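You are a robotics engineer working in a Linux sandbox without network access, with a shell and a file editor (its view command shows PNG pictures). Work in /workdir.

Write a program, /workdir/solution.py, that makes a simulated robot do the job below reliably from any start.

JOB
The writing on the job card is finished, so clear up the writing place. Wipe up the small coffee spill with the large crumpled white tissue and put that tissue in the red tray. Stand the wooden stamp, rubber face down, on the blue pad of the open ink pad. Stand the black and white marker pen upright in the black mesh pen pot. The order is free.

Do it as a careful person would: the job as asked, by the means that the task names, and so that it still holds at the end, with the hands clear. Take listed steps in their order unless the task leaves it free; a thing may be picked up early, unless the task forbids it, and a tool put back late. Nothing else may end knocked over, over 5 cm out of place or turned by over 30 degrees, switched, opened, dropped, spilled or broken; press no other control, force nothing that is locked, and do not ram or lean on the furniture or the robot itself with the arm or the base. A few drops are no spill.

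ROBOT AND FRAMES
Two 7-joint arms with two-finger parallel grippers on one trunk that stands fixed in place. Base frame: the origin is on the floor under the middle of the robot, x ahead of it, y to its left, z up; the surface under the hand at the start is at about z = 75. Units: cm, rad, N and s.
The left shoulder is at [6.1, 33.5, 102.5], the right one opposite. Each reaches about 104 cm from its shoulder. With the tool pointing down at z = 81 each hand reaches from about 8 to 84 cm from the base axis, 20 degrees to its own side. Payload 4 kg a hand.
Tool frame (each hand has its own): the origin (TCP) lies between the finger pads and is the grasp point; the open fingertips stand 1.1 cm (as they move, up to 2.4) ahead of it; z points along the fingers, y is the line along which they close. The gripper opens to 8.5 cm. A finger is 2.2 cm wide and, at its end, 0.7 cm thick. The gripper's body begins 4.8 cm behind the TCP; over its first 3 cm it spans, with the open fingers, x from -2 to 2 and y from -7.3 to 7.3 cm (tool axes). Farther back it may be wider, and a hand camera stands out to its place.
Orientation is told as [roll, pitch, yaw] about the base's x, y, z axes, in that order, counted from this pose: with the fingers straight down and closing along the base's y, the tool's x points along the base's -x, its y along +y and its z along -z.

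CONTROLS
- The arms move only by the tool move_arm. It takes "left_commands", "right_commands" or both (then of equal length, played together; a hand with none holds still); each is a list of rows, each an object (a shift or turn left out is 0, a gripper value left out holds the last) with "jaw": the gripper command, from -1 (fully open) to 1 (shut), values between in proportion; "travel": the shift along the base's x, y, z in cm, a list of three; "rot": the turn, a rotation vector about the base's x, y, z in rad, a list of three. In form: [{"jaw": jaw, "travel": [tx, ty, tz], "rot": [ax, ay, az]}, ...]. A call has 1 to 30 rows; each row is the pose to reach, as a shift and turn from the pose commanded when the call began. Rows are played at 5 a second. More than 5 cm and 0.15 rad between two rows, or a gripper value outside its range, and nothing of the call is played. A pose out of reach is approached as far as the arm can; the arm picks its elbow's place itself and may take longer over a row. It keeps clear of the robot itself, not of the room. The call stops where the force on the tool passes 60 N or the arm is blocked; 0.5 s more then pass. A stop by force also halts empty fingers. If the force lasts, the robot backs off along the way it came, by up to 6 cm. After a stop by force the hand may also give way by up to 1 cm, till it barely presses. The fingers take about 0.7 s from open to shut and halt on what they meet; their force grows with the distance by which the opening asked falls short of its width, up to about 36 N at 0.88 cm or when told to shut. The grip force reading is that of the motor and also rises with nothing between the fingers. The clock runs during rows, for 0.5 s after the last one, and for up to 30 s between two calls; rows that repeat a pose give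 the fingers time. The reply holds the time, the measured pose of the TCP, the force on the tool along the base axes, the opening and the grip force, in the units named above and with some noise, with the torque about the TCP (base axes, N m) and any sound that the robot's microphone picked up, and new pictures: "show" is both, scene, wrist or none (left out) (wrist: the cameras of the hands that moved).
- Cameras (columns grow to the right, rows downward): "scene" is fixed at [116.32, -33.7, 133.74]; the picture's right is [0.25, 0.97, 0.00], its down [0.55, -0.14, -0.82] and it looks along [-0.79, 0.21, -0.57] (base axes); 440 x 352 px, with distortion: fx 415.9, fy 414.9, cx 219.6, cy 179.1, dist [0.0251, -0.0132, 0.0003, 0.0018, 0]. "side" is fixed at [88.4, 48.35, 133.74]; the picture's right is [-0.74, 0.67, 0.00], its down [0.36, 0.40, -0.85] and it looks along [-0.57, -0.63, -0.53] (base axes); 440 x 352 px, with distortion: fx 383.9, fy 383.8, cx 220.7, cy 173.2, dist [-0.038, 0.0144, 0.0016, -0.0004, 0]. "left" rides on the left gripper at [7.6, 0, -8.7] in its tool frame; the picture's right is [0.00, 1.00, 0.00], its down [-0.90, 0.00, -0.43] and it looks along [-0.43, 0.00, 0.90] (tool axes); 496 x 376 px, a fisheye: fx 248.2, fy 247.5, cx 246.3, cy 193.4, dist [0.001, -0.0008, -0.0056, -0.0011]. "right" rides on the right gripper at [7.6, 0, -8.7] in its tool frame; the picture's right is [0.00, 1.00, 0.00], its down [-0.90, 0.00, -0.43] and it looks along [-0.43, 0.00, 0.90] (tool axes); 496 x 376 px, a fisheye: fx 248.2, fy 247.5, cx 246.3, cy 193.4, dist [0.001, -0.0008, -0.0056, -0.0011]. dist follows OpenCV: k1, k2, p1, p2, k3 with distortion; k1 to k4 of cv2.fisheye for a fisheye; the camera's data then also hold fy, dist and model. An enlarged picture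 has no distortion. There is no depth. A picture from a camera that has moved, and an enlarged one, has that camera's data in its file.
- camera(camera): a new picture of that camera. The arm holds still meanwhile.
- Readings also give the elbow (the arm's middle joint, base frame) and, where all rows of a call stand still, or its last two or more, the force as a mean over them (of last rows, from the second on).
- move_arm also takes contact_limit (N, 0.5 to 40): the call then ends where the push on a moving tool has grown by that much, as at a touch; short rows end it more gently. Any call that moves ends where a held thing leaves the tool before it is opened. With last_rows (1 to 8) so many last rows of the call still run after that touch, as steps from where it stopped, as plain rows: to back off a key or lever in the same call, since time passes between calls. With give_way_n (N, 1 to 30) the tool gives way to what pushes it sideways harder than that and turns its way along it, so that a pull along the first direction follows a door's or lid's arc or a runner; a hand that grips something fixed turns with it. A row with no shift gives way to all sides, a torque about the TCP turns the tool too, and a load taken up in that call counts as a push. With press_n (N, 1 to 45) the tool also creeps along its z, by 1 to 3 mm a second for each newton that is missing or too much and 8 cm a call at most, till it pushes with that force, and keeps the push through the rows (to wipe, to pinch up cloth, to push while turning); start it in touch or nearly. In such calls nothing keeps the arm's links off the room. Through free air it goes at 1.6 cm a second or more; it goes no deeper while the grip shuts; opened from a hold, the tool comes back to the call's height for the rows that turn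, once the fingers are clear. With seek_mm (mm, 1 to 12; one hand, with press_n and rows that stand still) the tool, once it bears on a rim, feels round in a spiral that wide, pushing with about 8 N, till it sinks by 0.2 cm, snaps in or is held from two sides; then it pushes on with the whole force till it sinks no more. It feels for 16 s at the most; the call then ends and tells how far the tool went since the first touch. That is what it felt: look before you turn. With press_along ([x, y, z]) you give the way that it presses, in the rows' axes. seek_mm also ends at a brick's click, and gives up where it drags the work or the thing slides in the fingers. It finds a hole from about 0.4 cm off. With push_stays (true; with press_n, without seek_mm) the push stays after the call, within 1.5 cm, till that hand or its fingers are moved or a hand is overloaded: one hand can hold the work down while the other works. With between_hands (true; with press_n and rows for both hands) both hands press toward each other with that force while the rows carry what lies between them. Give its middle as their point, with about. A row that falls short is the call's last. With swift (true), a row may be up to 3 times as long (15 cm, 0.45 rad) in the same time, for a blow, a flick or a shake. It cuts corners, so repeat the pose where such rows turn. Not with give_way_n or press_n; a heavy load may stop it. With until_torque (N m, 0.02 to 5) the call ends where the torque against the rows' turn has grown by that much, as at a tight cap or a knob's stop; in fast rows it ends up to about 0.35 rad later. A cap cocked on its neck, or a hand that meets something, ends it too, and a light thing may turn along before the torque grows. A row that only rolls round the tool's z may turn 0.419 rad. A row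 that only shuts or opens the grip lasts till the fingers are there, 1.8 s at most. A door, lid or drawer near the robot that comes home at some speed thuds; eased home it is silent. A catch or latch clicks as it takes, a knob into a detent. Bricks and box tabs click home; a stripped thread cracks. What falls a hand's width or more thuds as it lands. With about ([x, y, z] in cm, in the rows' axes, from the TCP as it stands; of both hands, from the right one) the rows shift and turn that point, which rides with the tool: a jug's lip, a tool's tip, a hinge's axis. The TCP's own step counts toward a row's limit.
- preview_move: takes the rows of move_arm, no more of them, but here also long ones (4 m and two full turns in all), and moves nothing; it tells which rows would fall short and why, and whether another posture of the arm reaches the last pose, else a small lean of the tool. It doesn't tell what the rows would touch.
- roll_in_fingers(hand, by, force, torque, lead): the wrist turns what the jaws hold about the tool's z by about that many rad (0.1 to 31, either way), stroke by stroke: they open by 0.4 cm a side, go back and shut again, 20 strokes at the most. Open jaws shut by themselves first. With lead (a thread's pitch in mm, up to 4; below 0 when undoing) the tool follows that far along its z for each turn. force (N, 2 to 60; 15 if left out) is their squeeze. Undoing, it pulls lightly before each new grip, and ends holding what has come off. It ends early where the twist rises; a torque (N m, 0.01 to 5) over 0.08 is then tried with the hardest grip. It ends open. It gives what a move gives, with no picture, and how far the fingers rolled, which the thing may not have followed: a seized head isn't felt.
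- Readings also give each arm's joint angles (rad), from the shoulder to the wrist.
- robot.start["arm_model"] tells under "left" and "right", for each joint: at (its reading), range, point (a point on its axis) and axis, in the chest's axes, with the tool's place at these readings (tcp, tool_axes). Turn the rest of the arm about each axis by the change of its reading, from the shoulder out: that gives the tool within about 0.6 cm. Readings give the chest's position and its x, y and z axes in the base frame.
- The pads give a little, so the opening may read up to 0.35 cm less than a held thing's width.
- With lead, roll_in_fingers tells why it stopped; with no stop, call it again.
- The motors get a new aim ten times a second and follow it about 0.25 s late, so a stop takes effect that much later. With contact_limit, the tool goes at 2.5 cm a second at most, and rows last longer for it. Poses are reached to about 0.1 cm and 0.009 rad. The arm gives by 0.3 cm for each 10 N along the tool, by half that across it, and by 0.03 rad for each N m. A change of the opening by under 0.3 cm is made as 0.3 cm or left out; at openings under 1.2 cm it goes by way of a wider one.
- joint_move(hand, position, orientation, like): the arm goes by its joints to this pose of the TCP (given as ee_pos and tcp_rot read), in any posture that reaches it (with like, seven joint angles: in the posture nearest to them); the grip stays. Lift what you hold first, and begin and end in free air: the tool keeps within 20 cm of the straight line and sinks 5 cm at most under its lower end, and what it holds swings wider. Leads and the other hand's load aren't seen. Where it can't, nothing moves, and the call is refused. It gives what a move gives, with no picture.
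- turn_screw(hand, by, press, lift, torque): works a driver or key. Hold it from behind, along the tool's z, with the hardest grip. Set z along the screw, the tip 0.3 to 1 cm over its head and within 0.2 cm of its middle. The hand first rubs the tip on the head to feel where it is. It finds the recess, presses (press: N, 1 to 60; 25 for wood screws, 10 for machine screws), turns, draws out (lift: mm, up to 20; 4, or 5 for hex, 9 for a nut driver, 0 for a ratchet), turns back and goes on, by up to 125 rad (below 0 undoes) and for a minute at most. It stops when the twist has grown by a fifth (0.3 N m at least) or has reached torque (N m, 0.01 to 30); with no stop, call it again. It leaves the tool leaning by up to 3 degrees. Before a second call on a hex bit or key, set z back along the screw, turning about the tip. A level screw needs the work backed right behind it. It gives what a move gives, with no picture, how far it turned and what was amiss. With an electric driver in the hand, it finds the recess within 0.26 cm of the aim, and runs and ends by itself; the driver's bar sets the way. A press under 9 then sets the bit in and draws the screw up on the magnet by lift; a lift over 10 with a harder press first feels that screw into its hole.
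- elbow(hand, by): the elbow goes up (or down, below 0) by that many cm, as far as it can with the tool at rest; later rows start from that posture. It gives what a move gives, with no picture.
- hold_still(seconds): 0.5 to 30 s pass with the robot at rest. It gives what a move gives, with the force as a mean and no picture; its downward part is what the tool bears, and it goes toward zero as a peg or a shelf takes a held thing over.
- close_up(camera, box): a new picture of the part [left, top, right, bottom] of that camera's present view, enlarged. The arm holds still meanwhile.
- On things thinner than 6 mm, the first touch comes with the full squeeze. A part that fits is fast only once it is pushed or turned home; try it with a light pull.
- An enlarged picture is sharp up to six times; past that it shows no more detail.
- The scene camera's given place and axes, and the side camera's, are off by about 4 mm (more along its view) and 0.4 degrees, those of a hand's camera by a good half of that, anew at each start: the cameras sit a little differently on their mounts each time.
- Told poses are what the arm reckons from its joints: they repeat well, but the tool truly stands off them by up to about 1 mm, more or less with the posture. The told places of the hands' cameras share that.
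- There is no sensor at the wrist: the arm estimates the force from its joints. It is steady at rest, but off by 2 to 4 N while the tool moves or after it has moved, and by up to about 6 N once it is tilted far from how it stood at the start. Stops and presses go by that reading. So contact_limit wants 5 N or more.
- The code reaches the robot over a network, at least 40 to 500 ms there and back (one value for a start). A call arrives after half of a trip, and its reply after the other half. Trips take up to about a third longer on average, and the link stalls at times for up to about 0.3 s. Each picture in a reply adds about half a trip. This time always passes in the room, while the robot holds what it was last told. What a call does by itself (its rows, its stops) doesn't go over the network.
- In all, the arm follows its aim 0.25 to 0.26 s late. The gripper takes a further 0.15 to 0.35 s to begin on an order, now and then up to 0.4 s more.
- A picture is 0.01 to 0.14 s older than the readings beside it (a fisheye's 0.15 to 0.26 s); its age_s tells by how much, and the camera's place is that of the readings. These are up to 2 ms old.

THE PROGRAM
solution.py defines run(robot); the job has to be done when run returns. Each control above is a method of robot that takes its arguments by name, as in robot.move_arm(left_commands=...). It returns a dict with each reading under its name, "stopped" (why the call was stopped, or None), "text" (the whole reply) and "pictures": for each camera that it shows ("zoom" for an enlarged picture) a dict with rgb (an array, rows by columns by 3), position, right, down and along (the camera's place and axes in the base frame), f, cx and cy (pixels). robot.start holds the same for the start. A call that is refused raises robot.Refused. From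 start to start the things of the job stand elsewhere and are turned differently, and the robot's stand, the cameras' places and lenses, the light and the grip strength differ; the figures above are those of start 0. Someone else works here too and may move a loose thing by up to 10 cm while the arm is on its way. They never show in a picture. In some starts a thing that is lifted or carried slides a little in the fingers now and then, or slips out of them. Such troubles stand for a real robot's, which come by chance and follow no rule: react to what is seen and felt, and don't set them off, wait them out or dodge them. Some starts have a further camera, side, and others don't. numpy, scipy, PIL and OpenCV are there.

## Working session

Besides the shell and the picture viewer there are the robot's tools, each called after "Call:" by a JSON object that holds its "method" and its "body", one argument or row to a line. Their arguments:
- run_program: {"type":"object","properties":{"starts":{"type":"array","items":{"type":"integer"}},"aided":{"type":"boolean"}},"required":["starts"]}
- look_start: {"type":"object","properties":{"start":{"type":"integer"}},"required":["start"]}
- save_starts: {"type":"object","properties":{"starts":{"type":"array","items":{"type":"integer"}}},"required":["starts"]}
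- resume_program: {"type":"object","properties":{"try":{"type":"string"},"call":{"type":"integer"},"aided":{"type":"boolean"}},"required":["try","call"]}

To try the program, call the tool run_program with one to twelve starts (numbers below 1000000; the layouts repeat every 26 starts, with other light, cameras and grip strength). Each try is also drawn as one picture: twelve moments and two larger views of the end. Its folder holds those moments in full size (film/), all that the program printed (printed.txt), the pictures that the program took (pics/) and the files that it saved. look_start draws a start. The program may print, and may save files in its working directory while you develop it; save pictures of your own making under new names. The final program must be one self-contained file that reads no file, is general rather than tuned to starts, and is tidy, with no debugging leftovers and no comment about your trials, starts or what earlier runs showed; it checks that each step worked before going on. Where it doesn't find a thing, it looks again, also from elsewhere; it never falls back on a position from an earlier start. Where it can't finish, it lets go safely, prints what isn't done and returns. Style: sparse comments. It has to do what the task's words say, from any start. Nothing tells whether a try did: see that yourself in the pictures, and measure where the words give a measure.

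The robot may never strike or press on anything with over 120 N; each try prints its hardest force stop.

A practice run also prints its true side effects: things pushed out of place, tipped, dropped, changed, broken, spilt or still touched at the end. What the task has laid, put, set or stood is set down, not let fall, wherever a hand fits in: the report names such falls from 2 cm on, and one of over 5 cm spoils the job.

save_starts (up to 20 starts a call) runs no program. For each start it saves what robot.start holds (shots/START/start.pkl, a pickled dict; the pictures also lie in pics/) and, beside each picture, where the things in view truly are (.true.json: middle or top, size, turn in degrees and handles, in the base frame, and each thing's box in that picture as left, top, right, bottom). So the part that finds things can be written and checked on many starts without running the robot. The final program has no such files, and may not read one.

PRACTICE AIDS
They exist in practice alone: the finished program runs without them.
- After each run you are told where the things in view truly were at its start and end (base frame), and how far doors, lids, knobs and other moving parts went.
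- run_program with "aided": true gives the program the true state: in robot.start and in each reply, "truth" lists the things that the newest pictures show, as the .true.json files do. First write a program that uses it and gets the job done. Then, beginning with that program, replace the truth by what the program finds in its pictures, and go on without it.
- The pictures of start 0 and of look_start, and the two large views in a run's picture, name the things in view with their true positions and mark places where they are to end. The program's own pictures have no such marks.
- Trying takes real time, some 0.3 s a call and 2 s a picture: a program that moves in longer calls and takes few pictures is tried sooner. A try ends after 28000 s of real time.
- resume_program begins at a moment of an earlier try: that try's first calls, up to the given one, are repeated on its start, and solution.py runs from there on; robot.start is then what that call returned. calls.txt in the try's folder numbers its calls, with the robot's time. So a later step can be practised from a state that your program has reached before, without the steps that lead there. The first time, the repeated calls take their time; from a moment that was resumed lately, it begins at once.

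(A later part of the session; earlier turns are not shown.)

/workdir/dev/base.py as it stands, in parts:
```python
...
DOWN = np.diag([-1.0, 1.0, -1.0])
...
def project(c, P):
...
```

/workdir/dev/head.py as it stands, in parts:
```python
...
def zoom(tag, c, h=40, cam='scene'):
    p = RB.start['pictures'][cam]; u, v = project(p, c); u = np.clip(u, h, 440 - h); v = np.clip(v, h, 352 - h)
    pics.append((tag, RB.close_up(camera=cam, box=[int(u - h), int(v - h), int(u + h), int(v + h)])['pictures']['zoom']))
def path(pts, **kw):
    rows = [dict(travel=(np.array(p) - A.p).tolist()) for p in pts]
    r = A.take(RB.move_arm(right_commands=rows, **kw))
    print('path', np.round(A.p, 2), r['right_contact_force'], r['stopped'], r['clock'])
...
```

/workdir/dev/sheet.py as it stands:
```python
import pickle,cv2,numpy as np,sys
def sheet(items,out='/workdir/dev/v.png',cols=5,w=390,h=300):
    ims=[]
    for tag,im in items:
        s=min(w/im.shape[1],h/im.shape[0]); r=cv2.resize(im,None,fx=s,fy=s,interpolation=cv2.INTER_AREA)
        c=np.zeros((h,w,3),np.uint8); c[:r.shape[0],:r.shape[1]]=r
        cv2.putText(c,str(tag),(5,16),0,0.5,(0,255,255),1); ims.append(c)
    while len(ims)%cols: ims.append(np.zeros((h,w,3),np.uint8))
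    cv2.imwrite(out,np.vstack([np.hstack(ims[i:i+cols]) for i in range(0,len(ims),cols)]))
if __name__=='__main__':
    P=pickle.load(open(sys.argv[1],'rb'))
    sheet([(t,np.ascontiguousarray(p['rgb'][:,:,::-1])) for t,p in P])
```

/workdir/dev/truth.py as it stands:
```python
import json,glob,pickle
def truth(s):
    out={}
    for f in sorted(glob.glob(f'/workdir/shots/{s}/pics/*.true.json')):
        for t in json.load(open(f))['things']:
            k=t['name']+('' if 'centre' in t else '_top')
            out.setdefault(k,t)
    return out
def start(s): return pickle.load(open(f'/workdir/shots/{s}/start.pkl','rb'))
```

View /workdir/dev/v.png

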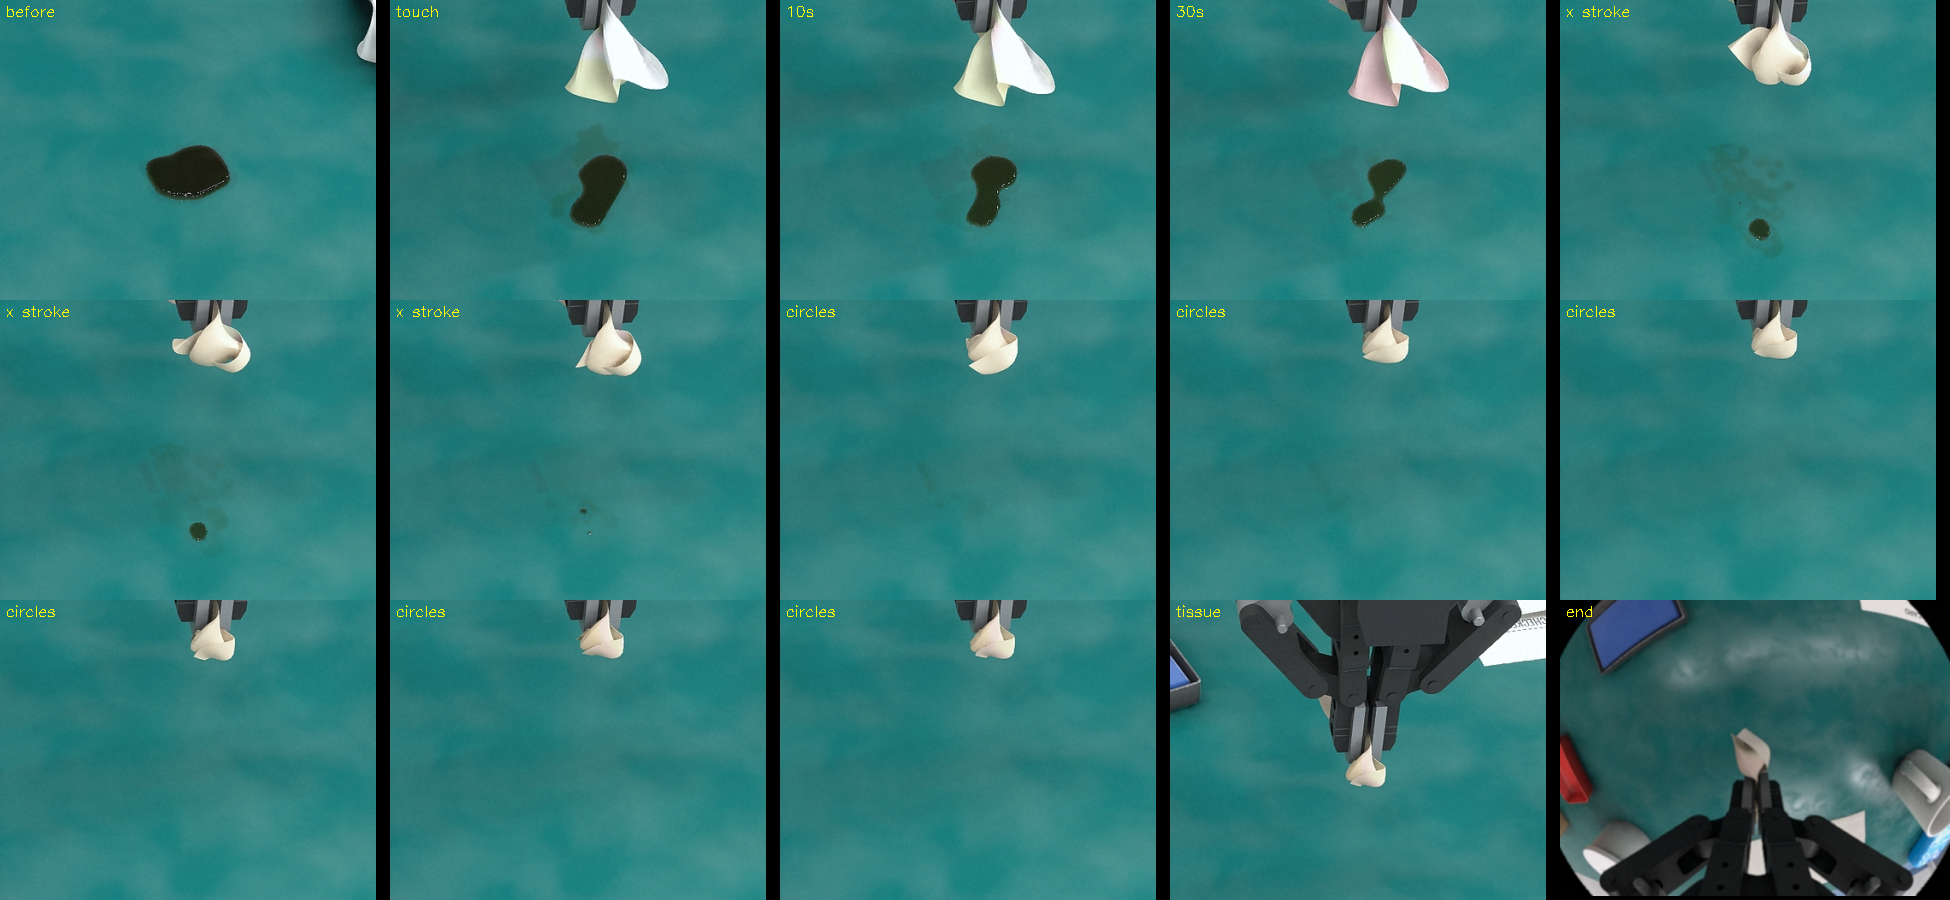

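```bash
cd /workdir; sed -i "s/p = RB.start\['pictures'\]\[cam\]; u, v/p = RB.start['pictures'].setdefault(cam, None) or RB.camera(camera=cam)['pictures'][cam]; RB.start['pictures'][cam] = p; u, v/" dev/head.py solution.py; grep -n "setdefault(cam" solution.py | cut -c1-80
```

```text
52:    p = RB.start['pictures'].setdefault(cam, None) or RB.camera(camera=cam)['
```

Call:
{"method": "resume_program", "body": {
  "try": "006_start0",
  "call": 28,
  "aided": true
}}

```text
start 0: the program ran to its end; ended at 63 s after 17 calls; force stops 0; side effects: none; picture: runs/008_start0/film.png
truly, at the start (base frame, cm): large crumpled tissue middle [60.1, 3.2, 76.3], its own corners [[65.7, 2.7, 77.1], [62.2, 1.9, 75.4], [55.2, 4.5, 75.0], [54.9, 4.6, 77.1]], 29% lying open; reject tray top [64.0, -39.2, 75.4], turned 0.0 degrees; rubber stamp middle [37.5, 11.5, 78.9], turned 76.0 degrees; ink pad top [50.3, -18.5, 76.4], turned 100.0 degrees; marker pen middle [50.0, 11.0, 75.9], turned 90.0 degrees; pen pot top [49.4, -41.0, 75.4], turned 133.0 degrees; job card middle [50.0, 11.0, 75.0], turned -94.0 degrees; pen pot middle [49.4, -41.0, 79.9], turned 133.0 degrees; flask cup middle [79.0, 25.0, 98.2], turned 90.0 degrees; ink pad middle [46.7, -19.1, 75.8], turned 100.0 degrees; mug middle [74.0, 11.0, 79.7], turned -130.0 degrees; vacuum flask middle [79.0, 25.0, 87.6], turned 90.0 degrees; red reject tray middle [64.0, -39.2, 76.4], turned 0.0 degrees; packing carton right flap middle [67.3, -56.3, 86.3], turned to 5.0 degrees (shut -90.0, open 60.0); white tub lid middle [80.0, -35.0, 82.9], turned 90.0 degrees; white parts tub middle [80.0, -35.0, 79.0], turned 90.0 degrees
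truly, at the end (base frame, cm): large crumpled tissue middle [60.1, 3.2, 76.3], its own corners [[65.7, 2.7, 77.1], [62.2, 1.9, 75.4], [55.2, 4.5, 75.0], [54.9, 4.6, 77.1]], 29% lying open; reject tray top [64.0, -39.2, 75.4], turned 0.0 degrees; rubber stamp middle [50.4, -18.5, 80.3], turned 100.0 degrees; ink pad top [50.3, -18.5, 76.4], turned 100.0 degrees; marker pen middle [49.6, -41.0, 82.1], turned -50.0 degrees; pen pot top [49.4, -41.0, 75.4], turned 133.0 degrees; pen pot middle [49.4, -41.0, 79.9], turned 133.0 degrees; ink pad middle [46.7, -19.1, 75.8], turned 100.0 degrees; red reject tray middle [64.0, -39.2, 76.4], turned 0.0 degrees; packing carton right flap middle [67.3, -56.3, 86.3], turned to 5.0 degrees (shut -90.0, open 60.0); packing carton back flap middle [57.5, -70.5, 86.8], turned to 4.0 degrees (shut -90.0, open 60.0); white tub lid middle [80.0, -35.0, 82.9], turned 90.0 degrees; white parts tub middle [80.0, -35.0, 79.0], turned 90.0 degrees
truly, parts that move: packing carton right flap turns from -90 (shut) to 60 (open) degrees: 5 at the start, 5 to 5 on the way, 5 at the end; packing carton back flap turns from -90 (shut) to 60 (open) degrees: 4 at the start, 4 to 4 on the way, 4 at the end; packing carton front flap turns from -90 (shut) to 60 (open) degrees: 6 at the start, 6 to 6 on the way, 6 at the end
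    {'centre': [49.9, -41.2, 94.6], 'size': [13.5, 2.0, 1.8], 'yaw': -46.0, 'tilt': 96, 'foot_top_z': [87.8, 101.4]}
right [ 47.52 -39.03  88.84] [0.0, -0.787, -0.787] F [2.3, 2.5, -0.1] w 1.68 35.7 q [-0.094, 0.52, -0.581, 2.368, 1.662, 0.986, 0.49] None
right [ 47.45 -39.04  87.31] [-0.002, -0.787, -0.785] F [1.7, 3.4, 1.5] w 1.68 35.3 q [-0.077, 0.572, -0.567, 2.382, 1.716, 1.009, 0.417] stopped in row 7 (right hand): the force on the tool changed by as much as was asked; the commanded pose now lies on the row's line, as far along as the tool got
    {'centre': [49.1, -40.6, 82.2], 'size': [13.5, 2.0, 1.8], 'yaw': -47.0, 'tilt': 96, 'foot_top_z': [75.4, 89.0]}
right [ 47.45 -39.04  87.31] [-0.002, -0.787, -0.785] F [1.7, 3.4, 1.1] w 4.03 0.1 q [-0.077, 0.572, -0.567, 2.382, 1.716, 1.009, 0.419] None
    {'centre': [49.7, -41.1, 82.2], 'size': [13.5, 2.0, 1.8], 'yaw': 150.0, 'tilt': 89, 'foot_top_z': [75.4, 88.9]}
right [ 43.92 -35.54  92.27] [-0.002, -0.789, -0.783] F [2.4, 1.9, 0.3] w 4.03 0.2 q [-0.003, 0.389, -0.66, 2.384, 1.431, 1.021, 0.569] None
    {'centre': [49.6, -41.0, 82.1], 'size': [13.5, 2.0, 1.8], 'yaw': -50.0, 'tilt': 90, 'foot_top_z': [75.4, 88.9]}
right [ 43.87 -35.54 100.32] [0.003, 0.004, -0.78] F [0.6, 1.4, -0.7] w 4.03 0.1 q [-0.913, 0.468, -1.213, 1.73, 0.454, 1.267, 1.955] None
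    {'centre': [49.6, -41.0, 82.1], 'size': [13.5, 2.0, 1.8], 'yaw': -50.0, 'tilt': 90, 'foot_top_z': [75.4, 88.9]}
```

```bash
cd /workdir; d=$(ls -d runs/* | tail -1); python3 - <<E
import sys,glob,cv2,pickle,numpy as np
sys.path.insert(0,'dev')
from sheet import sheet
fs=[f for f in sorted(glob.glob('runs/006_start0/pics/*.png')) if '/000' not in f]
it=[(f[-13:],cv2.imread(f)) for f in fs]
it=[it[i] for i in (0,1,2,3,5,7,8,9,10,11) if i<len(it)][:10]
it+=[(t,np.ascontiguousarray(p['rgb'][:,:,::-1])) for t,p in pickle.load(open('$d/explore.pkl','rb'))][:15]
sheet(it)
E
grep centre $d/printed.txt
```

```text
    {'centre': [49.9, -41.2, 94.6], 'size': [13.5, 2.0, 1.8], 'yaw': -46.0, 'tilt': 96, 'foot_top_z': [87.8, 101.4]}
    {'centre': [49.1, -40.6, 82.2], 'size': [13.5, 2.0, 1.8], 'yaw': -47.0, 'tilt': 96, 'foot_top_z': [75.4, 89.0]}
    {'centre': [49.7, -41.1, 82.2], 'size': [13.5, 2.0, 1.8], 'yaw': 150.0, 'tilt': 89, 'foot_top_z': [75.4, 88.9]}
    {'centre': [49.6, -41.0, 82.1], 'size': [13.5, 2.0, 1.8], 'yaw': -50.0, 'tilt': 90, 'foot_top_z': [75.4, 88.9]}
    {'centre': [49.6, -41.0, 82.1], 'size': [13.5, 2.0, 1.8], 'yaw': -50.0, 'tilt': 90, 'foot_top_z': [75.4, 88.9]}
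```

View /workdir/dev/v.png

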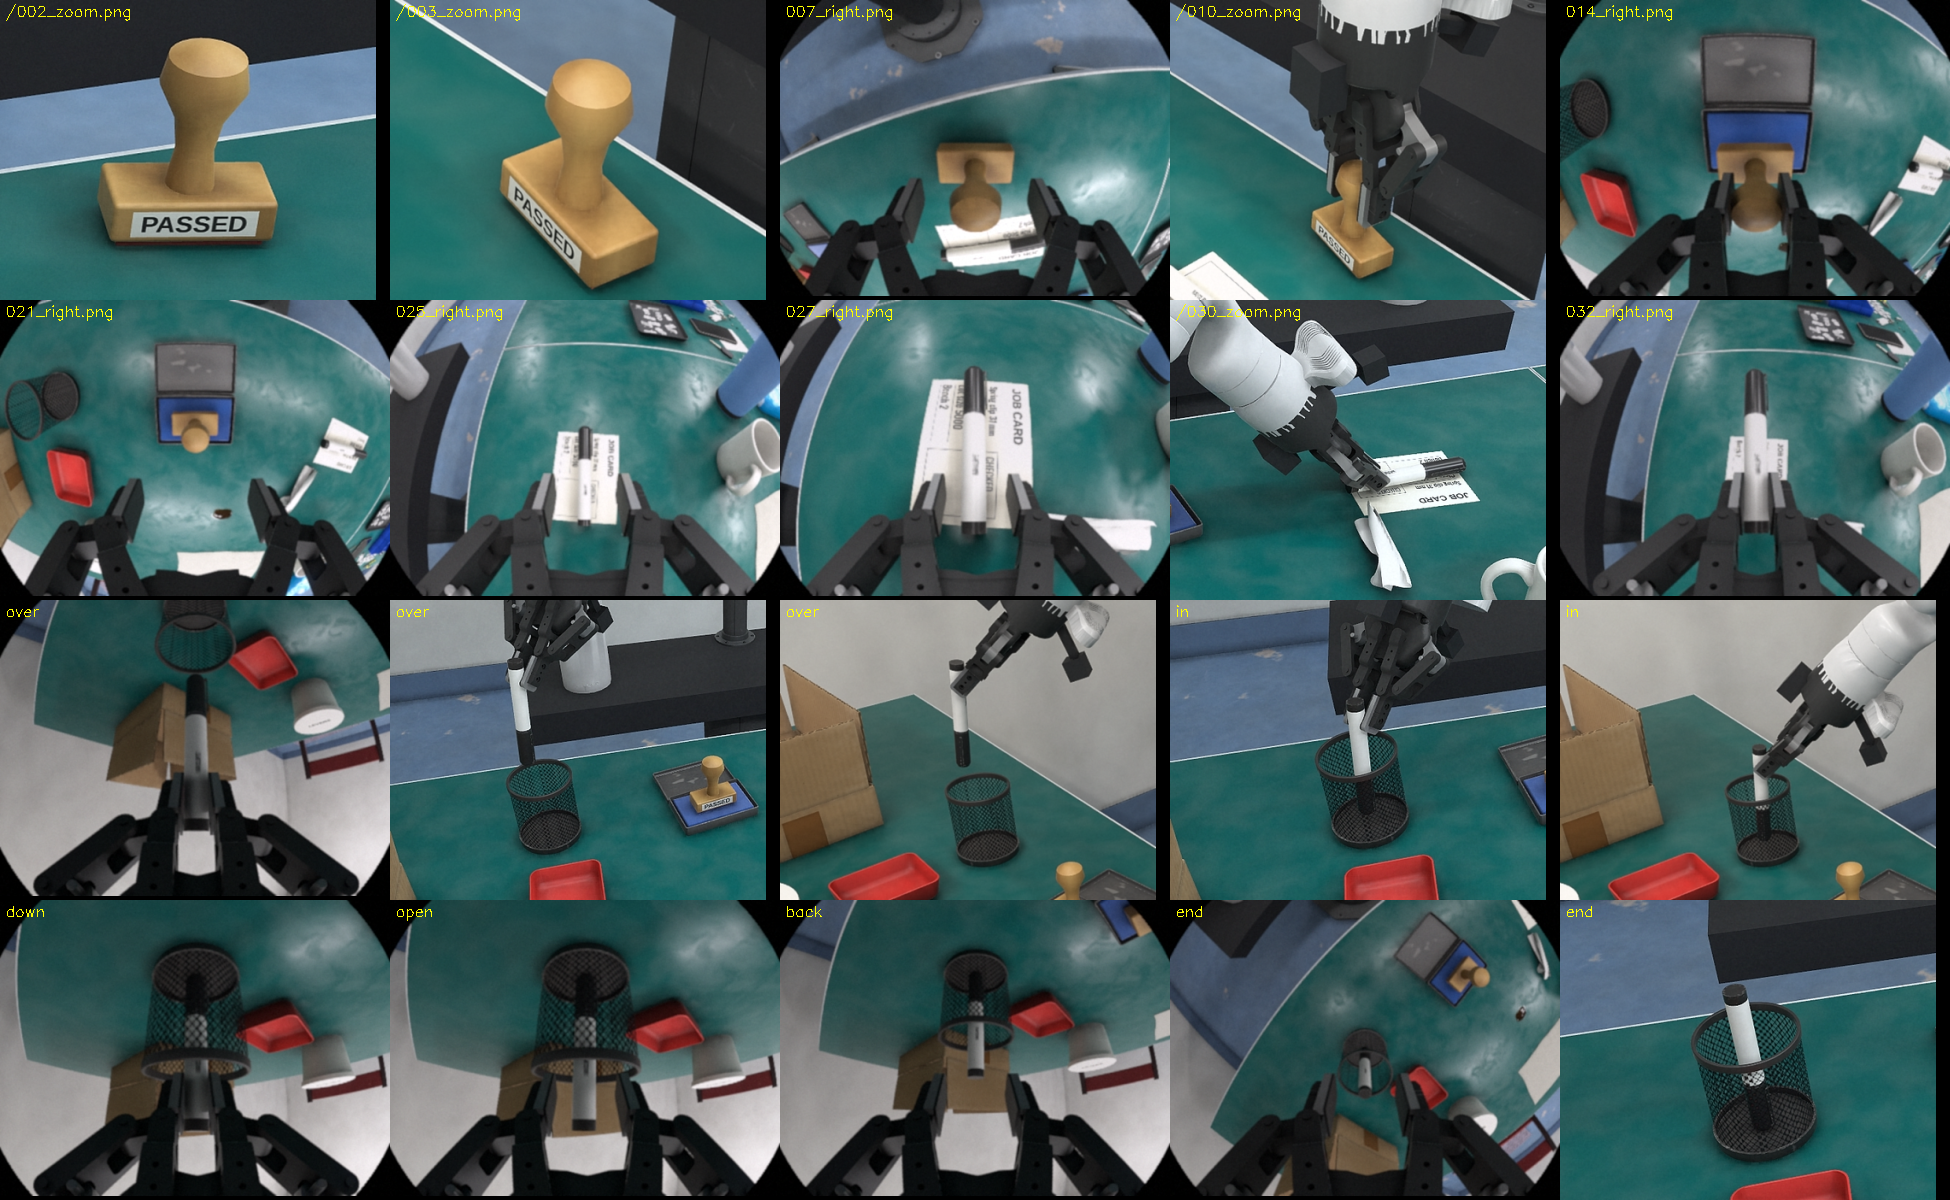

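```bash
cd /workdir/dev; cat > col.py <<'E'
from truth import *
from base import *
rows={}
for s in range(40):
    T=truth(s);S=start(s)
    m=np.array(T['marker pen']['centre'])
    pts={'cap':m+[0,4.3,0.8],'barrel':m+[0,0.8,0.8],'card':m+[3.3,-4,-0.9],'tissue':np.array(T['large crumpled tissue']['centre'])+[0,0,1],'spill':m+[16.3,-20,-0.9],
         'pad':T['ink pad_top']['top'],'knob':np.array(T['rubber stamp']['centre'])+[0,0,3.8],'lid':2*np.array(T['ink pad']['centre'])-T['ink pad_top']['top']}
    if 'red reject tray' in T: pts['tray']=T['red reject tray']['centre']
    if 'pen pot_top' in T: pts['pot']=T['pen pot_top']['top']
    pts['carton']=m+[17.3,-67.5,9]
    for c in ('left','right'):
        p=S['pictures'][c]; im=p['rgb'].astype(float)
        r,g,b=im.transpose(2,0,1)
        t=(g>1.35*r)&(g>0.85*b)&(g>25)
        tc=np.median(im[t],0); rows.setdefault('table',[]).append(np.r_[tc[0]/tc[1],tc[2]/tc[1],tc[1]])
        for k,P in pts.items():
            u,v=project(p,P)
            if 30<u<466 and 15<v<222:
                col=np.median(im[int(v)-1:int(v)+2,int(u)-1:int(u)+2].reshape(-1,3),0)+0.5
                rows.setdefault(k,[]).append(np.r_[col[0]/col[1],col[2]/col[1],col[1]/tc[1]])
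np.set_printoptions(precision=2,suppress=True,linewidth=200)
for k,v in rows.items():
    v=np.array(v); q=np.percentile(v,[0,5,50,95,100],axis=0)
    print(f'{k:7s}',len(v),'r/g',q[:,0],'b/g',q[:,1],'g/T',q[:,2])
print([ (round(start(s)['pictures']['right']['f']), start(s)['pictures']['right']['rgb'].shape[:2],start(s)['pictures']['right']['model'][0]) for s in range(0,40,3)])
for s in range(0,40,4):
    S=start(s);p=S['pictures']['right']; R=DOWN
    print(R.T@(p['position']-S['right_ee_pos']),R.T@p['along'],list(S['pictures']))
E
python3 col.py
```

```text
Traceback (most recent call last):
  File "/workdir/dev/col.py", line 8, in <module>
    'pad':T['ink pad_top']['top'],'knob':np.array(T['rubber stamp']['centre'])+[0,0,3.8],'lid':2*np.array(T['ink pad']['centre'])-T['ink pad_top']['top']}
                                                                                                          ~^^^^^^^^^^^
KeyError: 'ink pad'
```

```bash
cd /workdir/dev; sed -i "s/,'lid':2\*np.array(T\['ink pad'\]\['centre'\])-T\['ink pad_top'\]\['top'\]}/}\n    if 'ink pad' in T: pts['lid']=2*np.array(T['ink pad']['centre'])-T['ink pad_top']['top']/" col.py; python3 col.py
```

```text
table   80 r/g [0.42 0.44 0.47 0.5  0.52] b/g [0.89 0.91 0.95 1.03 1.05] g/T [ 80.    87.85 110.5  133.25 161.  ]
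cap     50 r/g [0.92 0.95 1.02 1.08 1.13] b/g [0.91 0.92 0.97 1.06 1.11] g/T [0.54 0.65 0.83 0.96 1.04]
barrel  56 r/g [0.94 0.97 1.   1.04 1.05] b/g [0.95 0.96 1.   1.01 1.03] g/T [1.58 1.85 2.18 2.5  2.68]
card    68 r/g [0.95 0.96 1.   1.04 1.06] b/g [0.92 0.93 1.   1.01 1.02] g/T [1.59 1.88 2.21 2.64 2.87]
tissue  61 r/g [0.87 0.94 1.   1.03 1.09] b/g [0.93 0.95 1.   1.03 1.06] g/T [1.5  1.85 2.15 2.47 2.51]
spill   56 r/g [0.35 0.43 0.54 0.78 0.9 ] b/g [0.87 0.89 0.94 1.02 1.05] g/T [0.64 0.76 1.04 1.42 1.53]
pad     77 r/g [0.61 0.62 0.68 0.76 0.81] b/g [1.48 1.54 1.67 1.82 1.9 ] g/T [0.82 0.83 0.91 1.03 1.16]
knob    40 r/g [1.04 1.15 1.22 1.29 1.3 ] b/g [0.61 0.63 0.68 0.75 0.76] g/T [1.28 1.38 1.59 1.73 1.79]
lid     64 r/g [0.94 0.97 1.02 1.08 1.12] b/g [0.9  0.92 0.97 1.05 1.07] g/T [0.78 0.85 1.08 1.33 1.38]
pot     49 r/g [0.9  0.96 1.03 1.1  1.11] b/g [0.88 0.9  0.96 1.04 1.07] g/T [0.38 0.44 0.59 0.96 1.01]
tray    52 r/g [2.26 2.39 2.71 3.37 3.54] b/g [0.85 0.89 0.94 1.03 1.05] g/T [0.53 0.59 0.75 0.91 0.95]
carton  6 r/g [1.15 1.16 1.21 1.23 1.23] b/g [0.68 0.68 0.71 0.75 0.75] g/T [0.96 0.97 1.01 1.05 1.06]
[(248, (376, 496), 'f'), (248, (376, 496), 'f'), (248, (376, 496), 'f'), (248, (376, 496), 'f'), (248, (376, 496), 'f'), (248, (376, 496), 'f'), (248, (376, 496), 'f'), (248, (376, 496), 'f'), (248, (376, 496), 'f'), (248, (376, 496), 'f'), (248, (376, 496), 'f'), (248, (376, 496), 'f'), (248, (376, 496), 'f'), (248, (376, 496), 'f')]
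[ 7.56 -0.02 -8.75] [-0.43  0.    0.9 ] ['scene', 'right', 'left', 'side']
[ 7.57  0.04 -8.76] [-0.43  0.    0.9 ] ['scene', 'right', 'left', 'side']
[ 7.56  0.   -8.74] [-0.43  0.    0.9 ] ['scene', 'right', 'left', 'side']
[ 7.61  0.   -8.76] [-0.43  0.    0.9 ] ['scene', 'right', 'left', 'side']
[ 7.57  0.03 -8.73] [-0.43 -0.    0.9 ] ['scene', 'right', 'left', 'side']
[ 7.58 -0.01 -8.7 ] [-0.43 -0.    0.9 ] ['scene', 'right', 'left', 'side']
[ 7.54  0.01 -8.74] [-0.43  0.    0.9 ] ['scene', 'right', 'left', 'side']
[ 7.55  0.   -8.71] [-0.43  0.    0.9 ] ['scene', 'right', 'left', 'side']
[ 7.65 -0.01 -8.69] [-0.43  0.    0.9 ] ['scene', 'right', 'left', 'side']
[ 7.6   0.02 -8.72] [-0.43  0.    0.9 ] ['scene', 'right', 'left', 'side']
```

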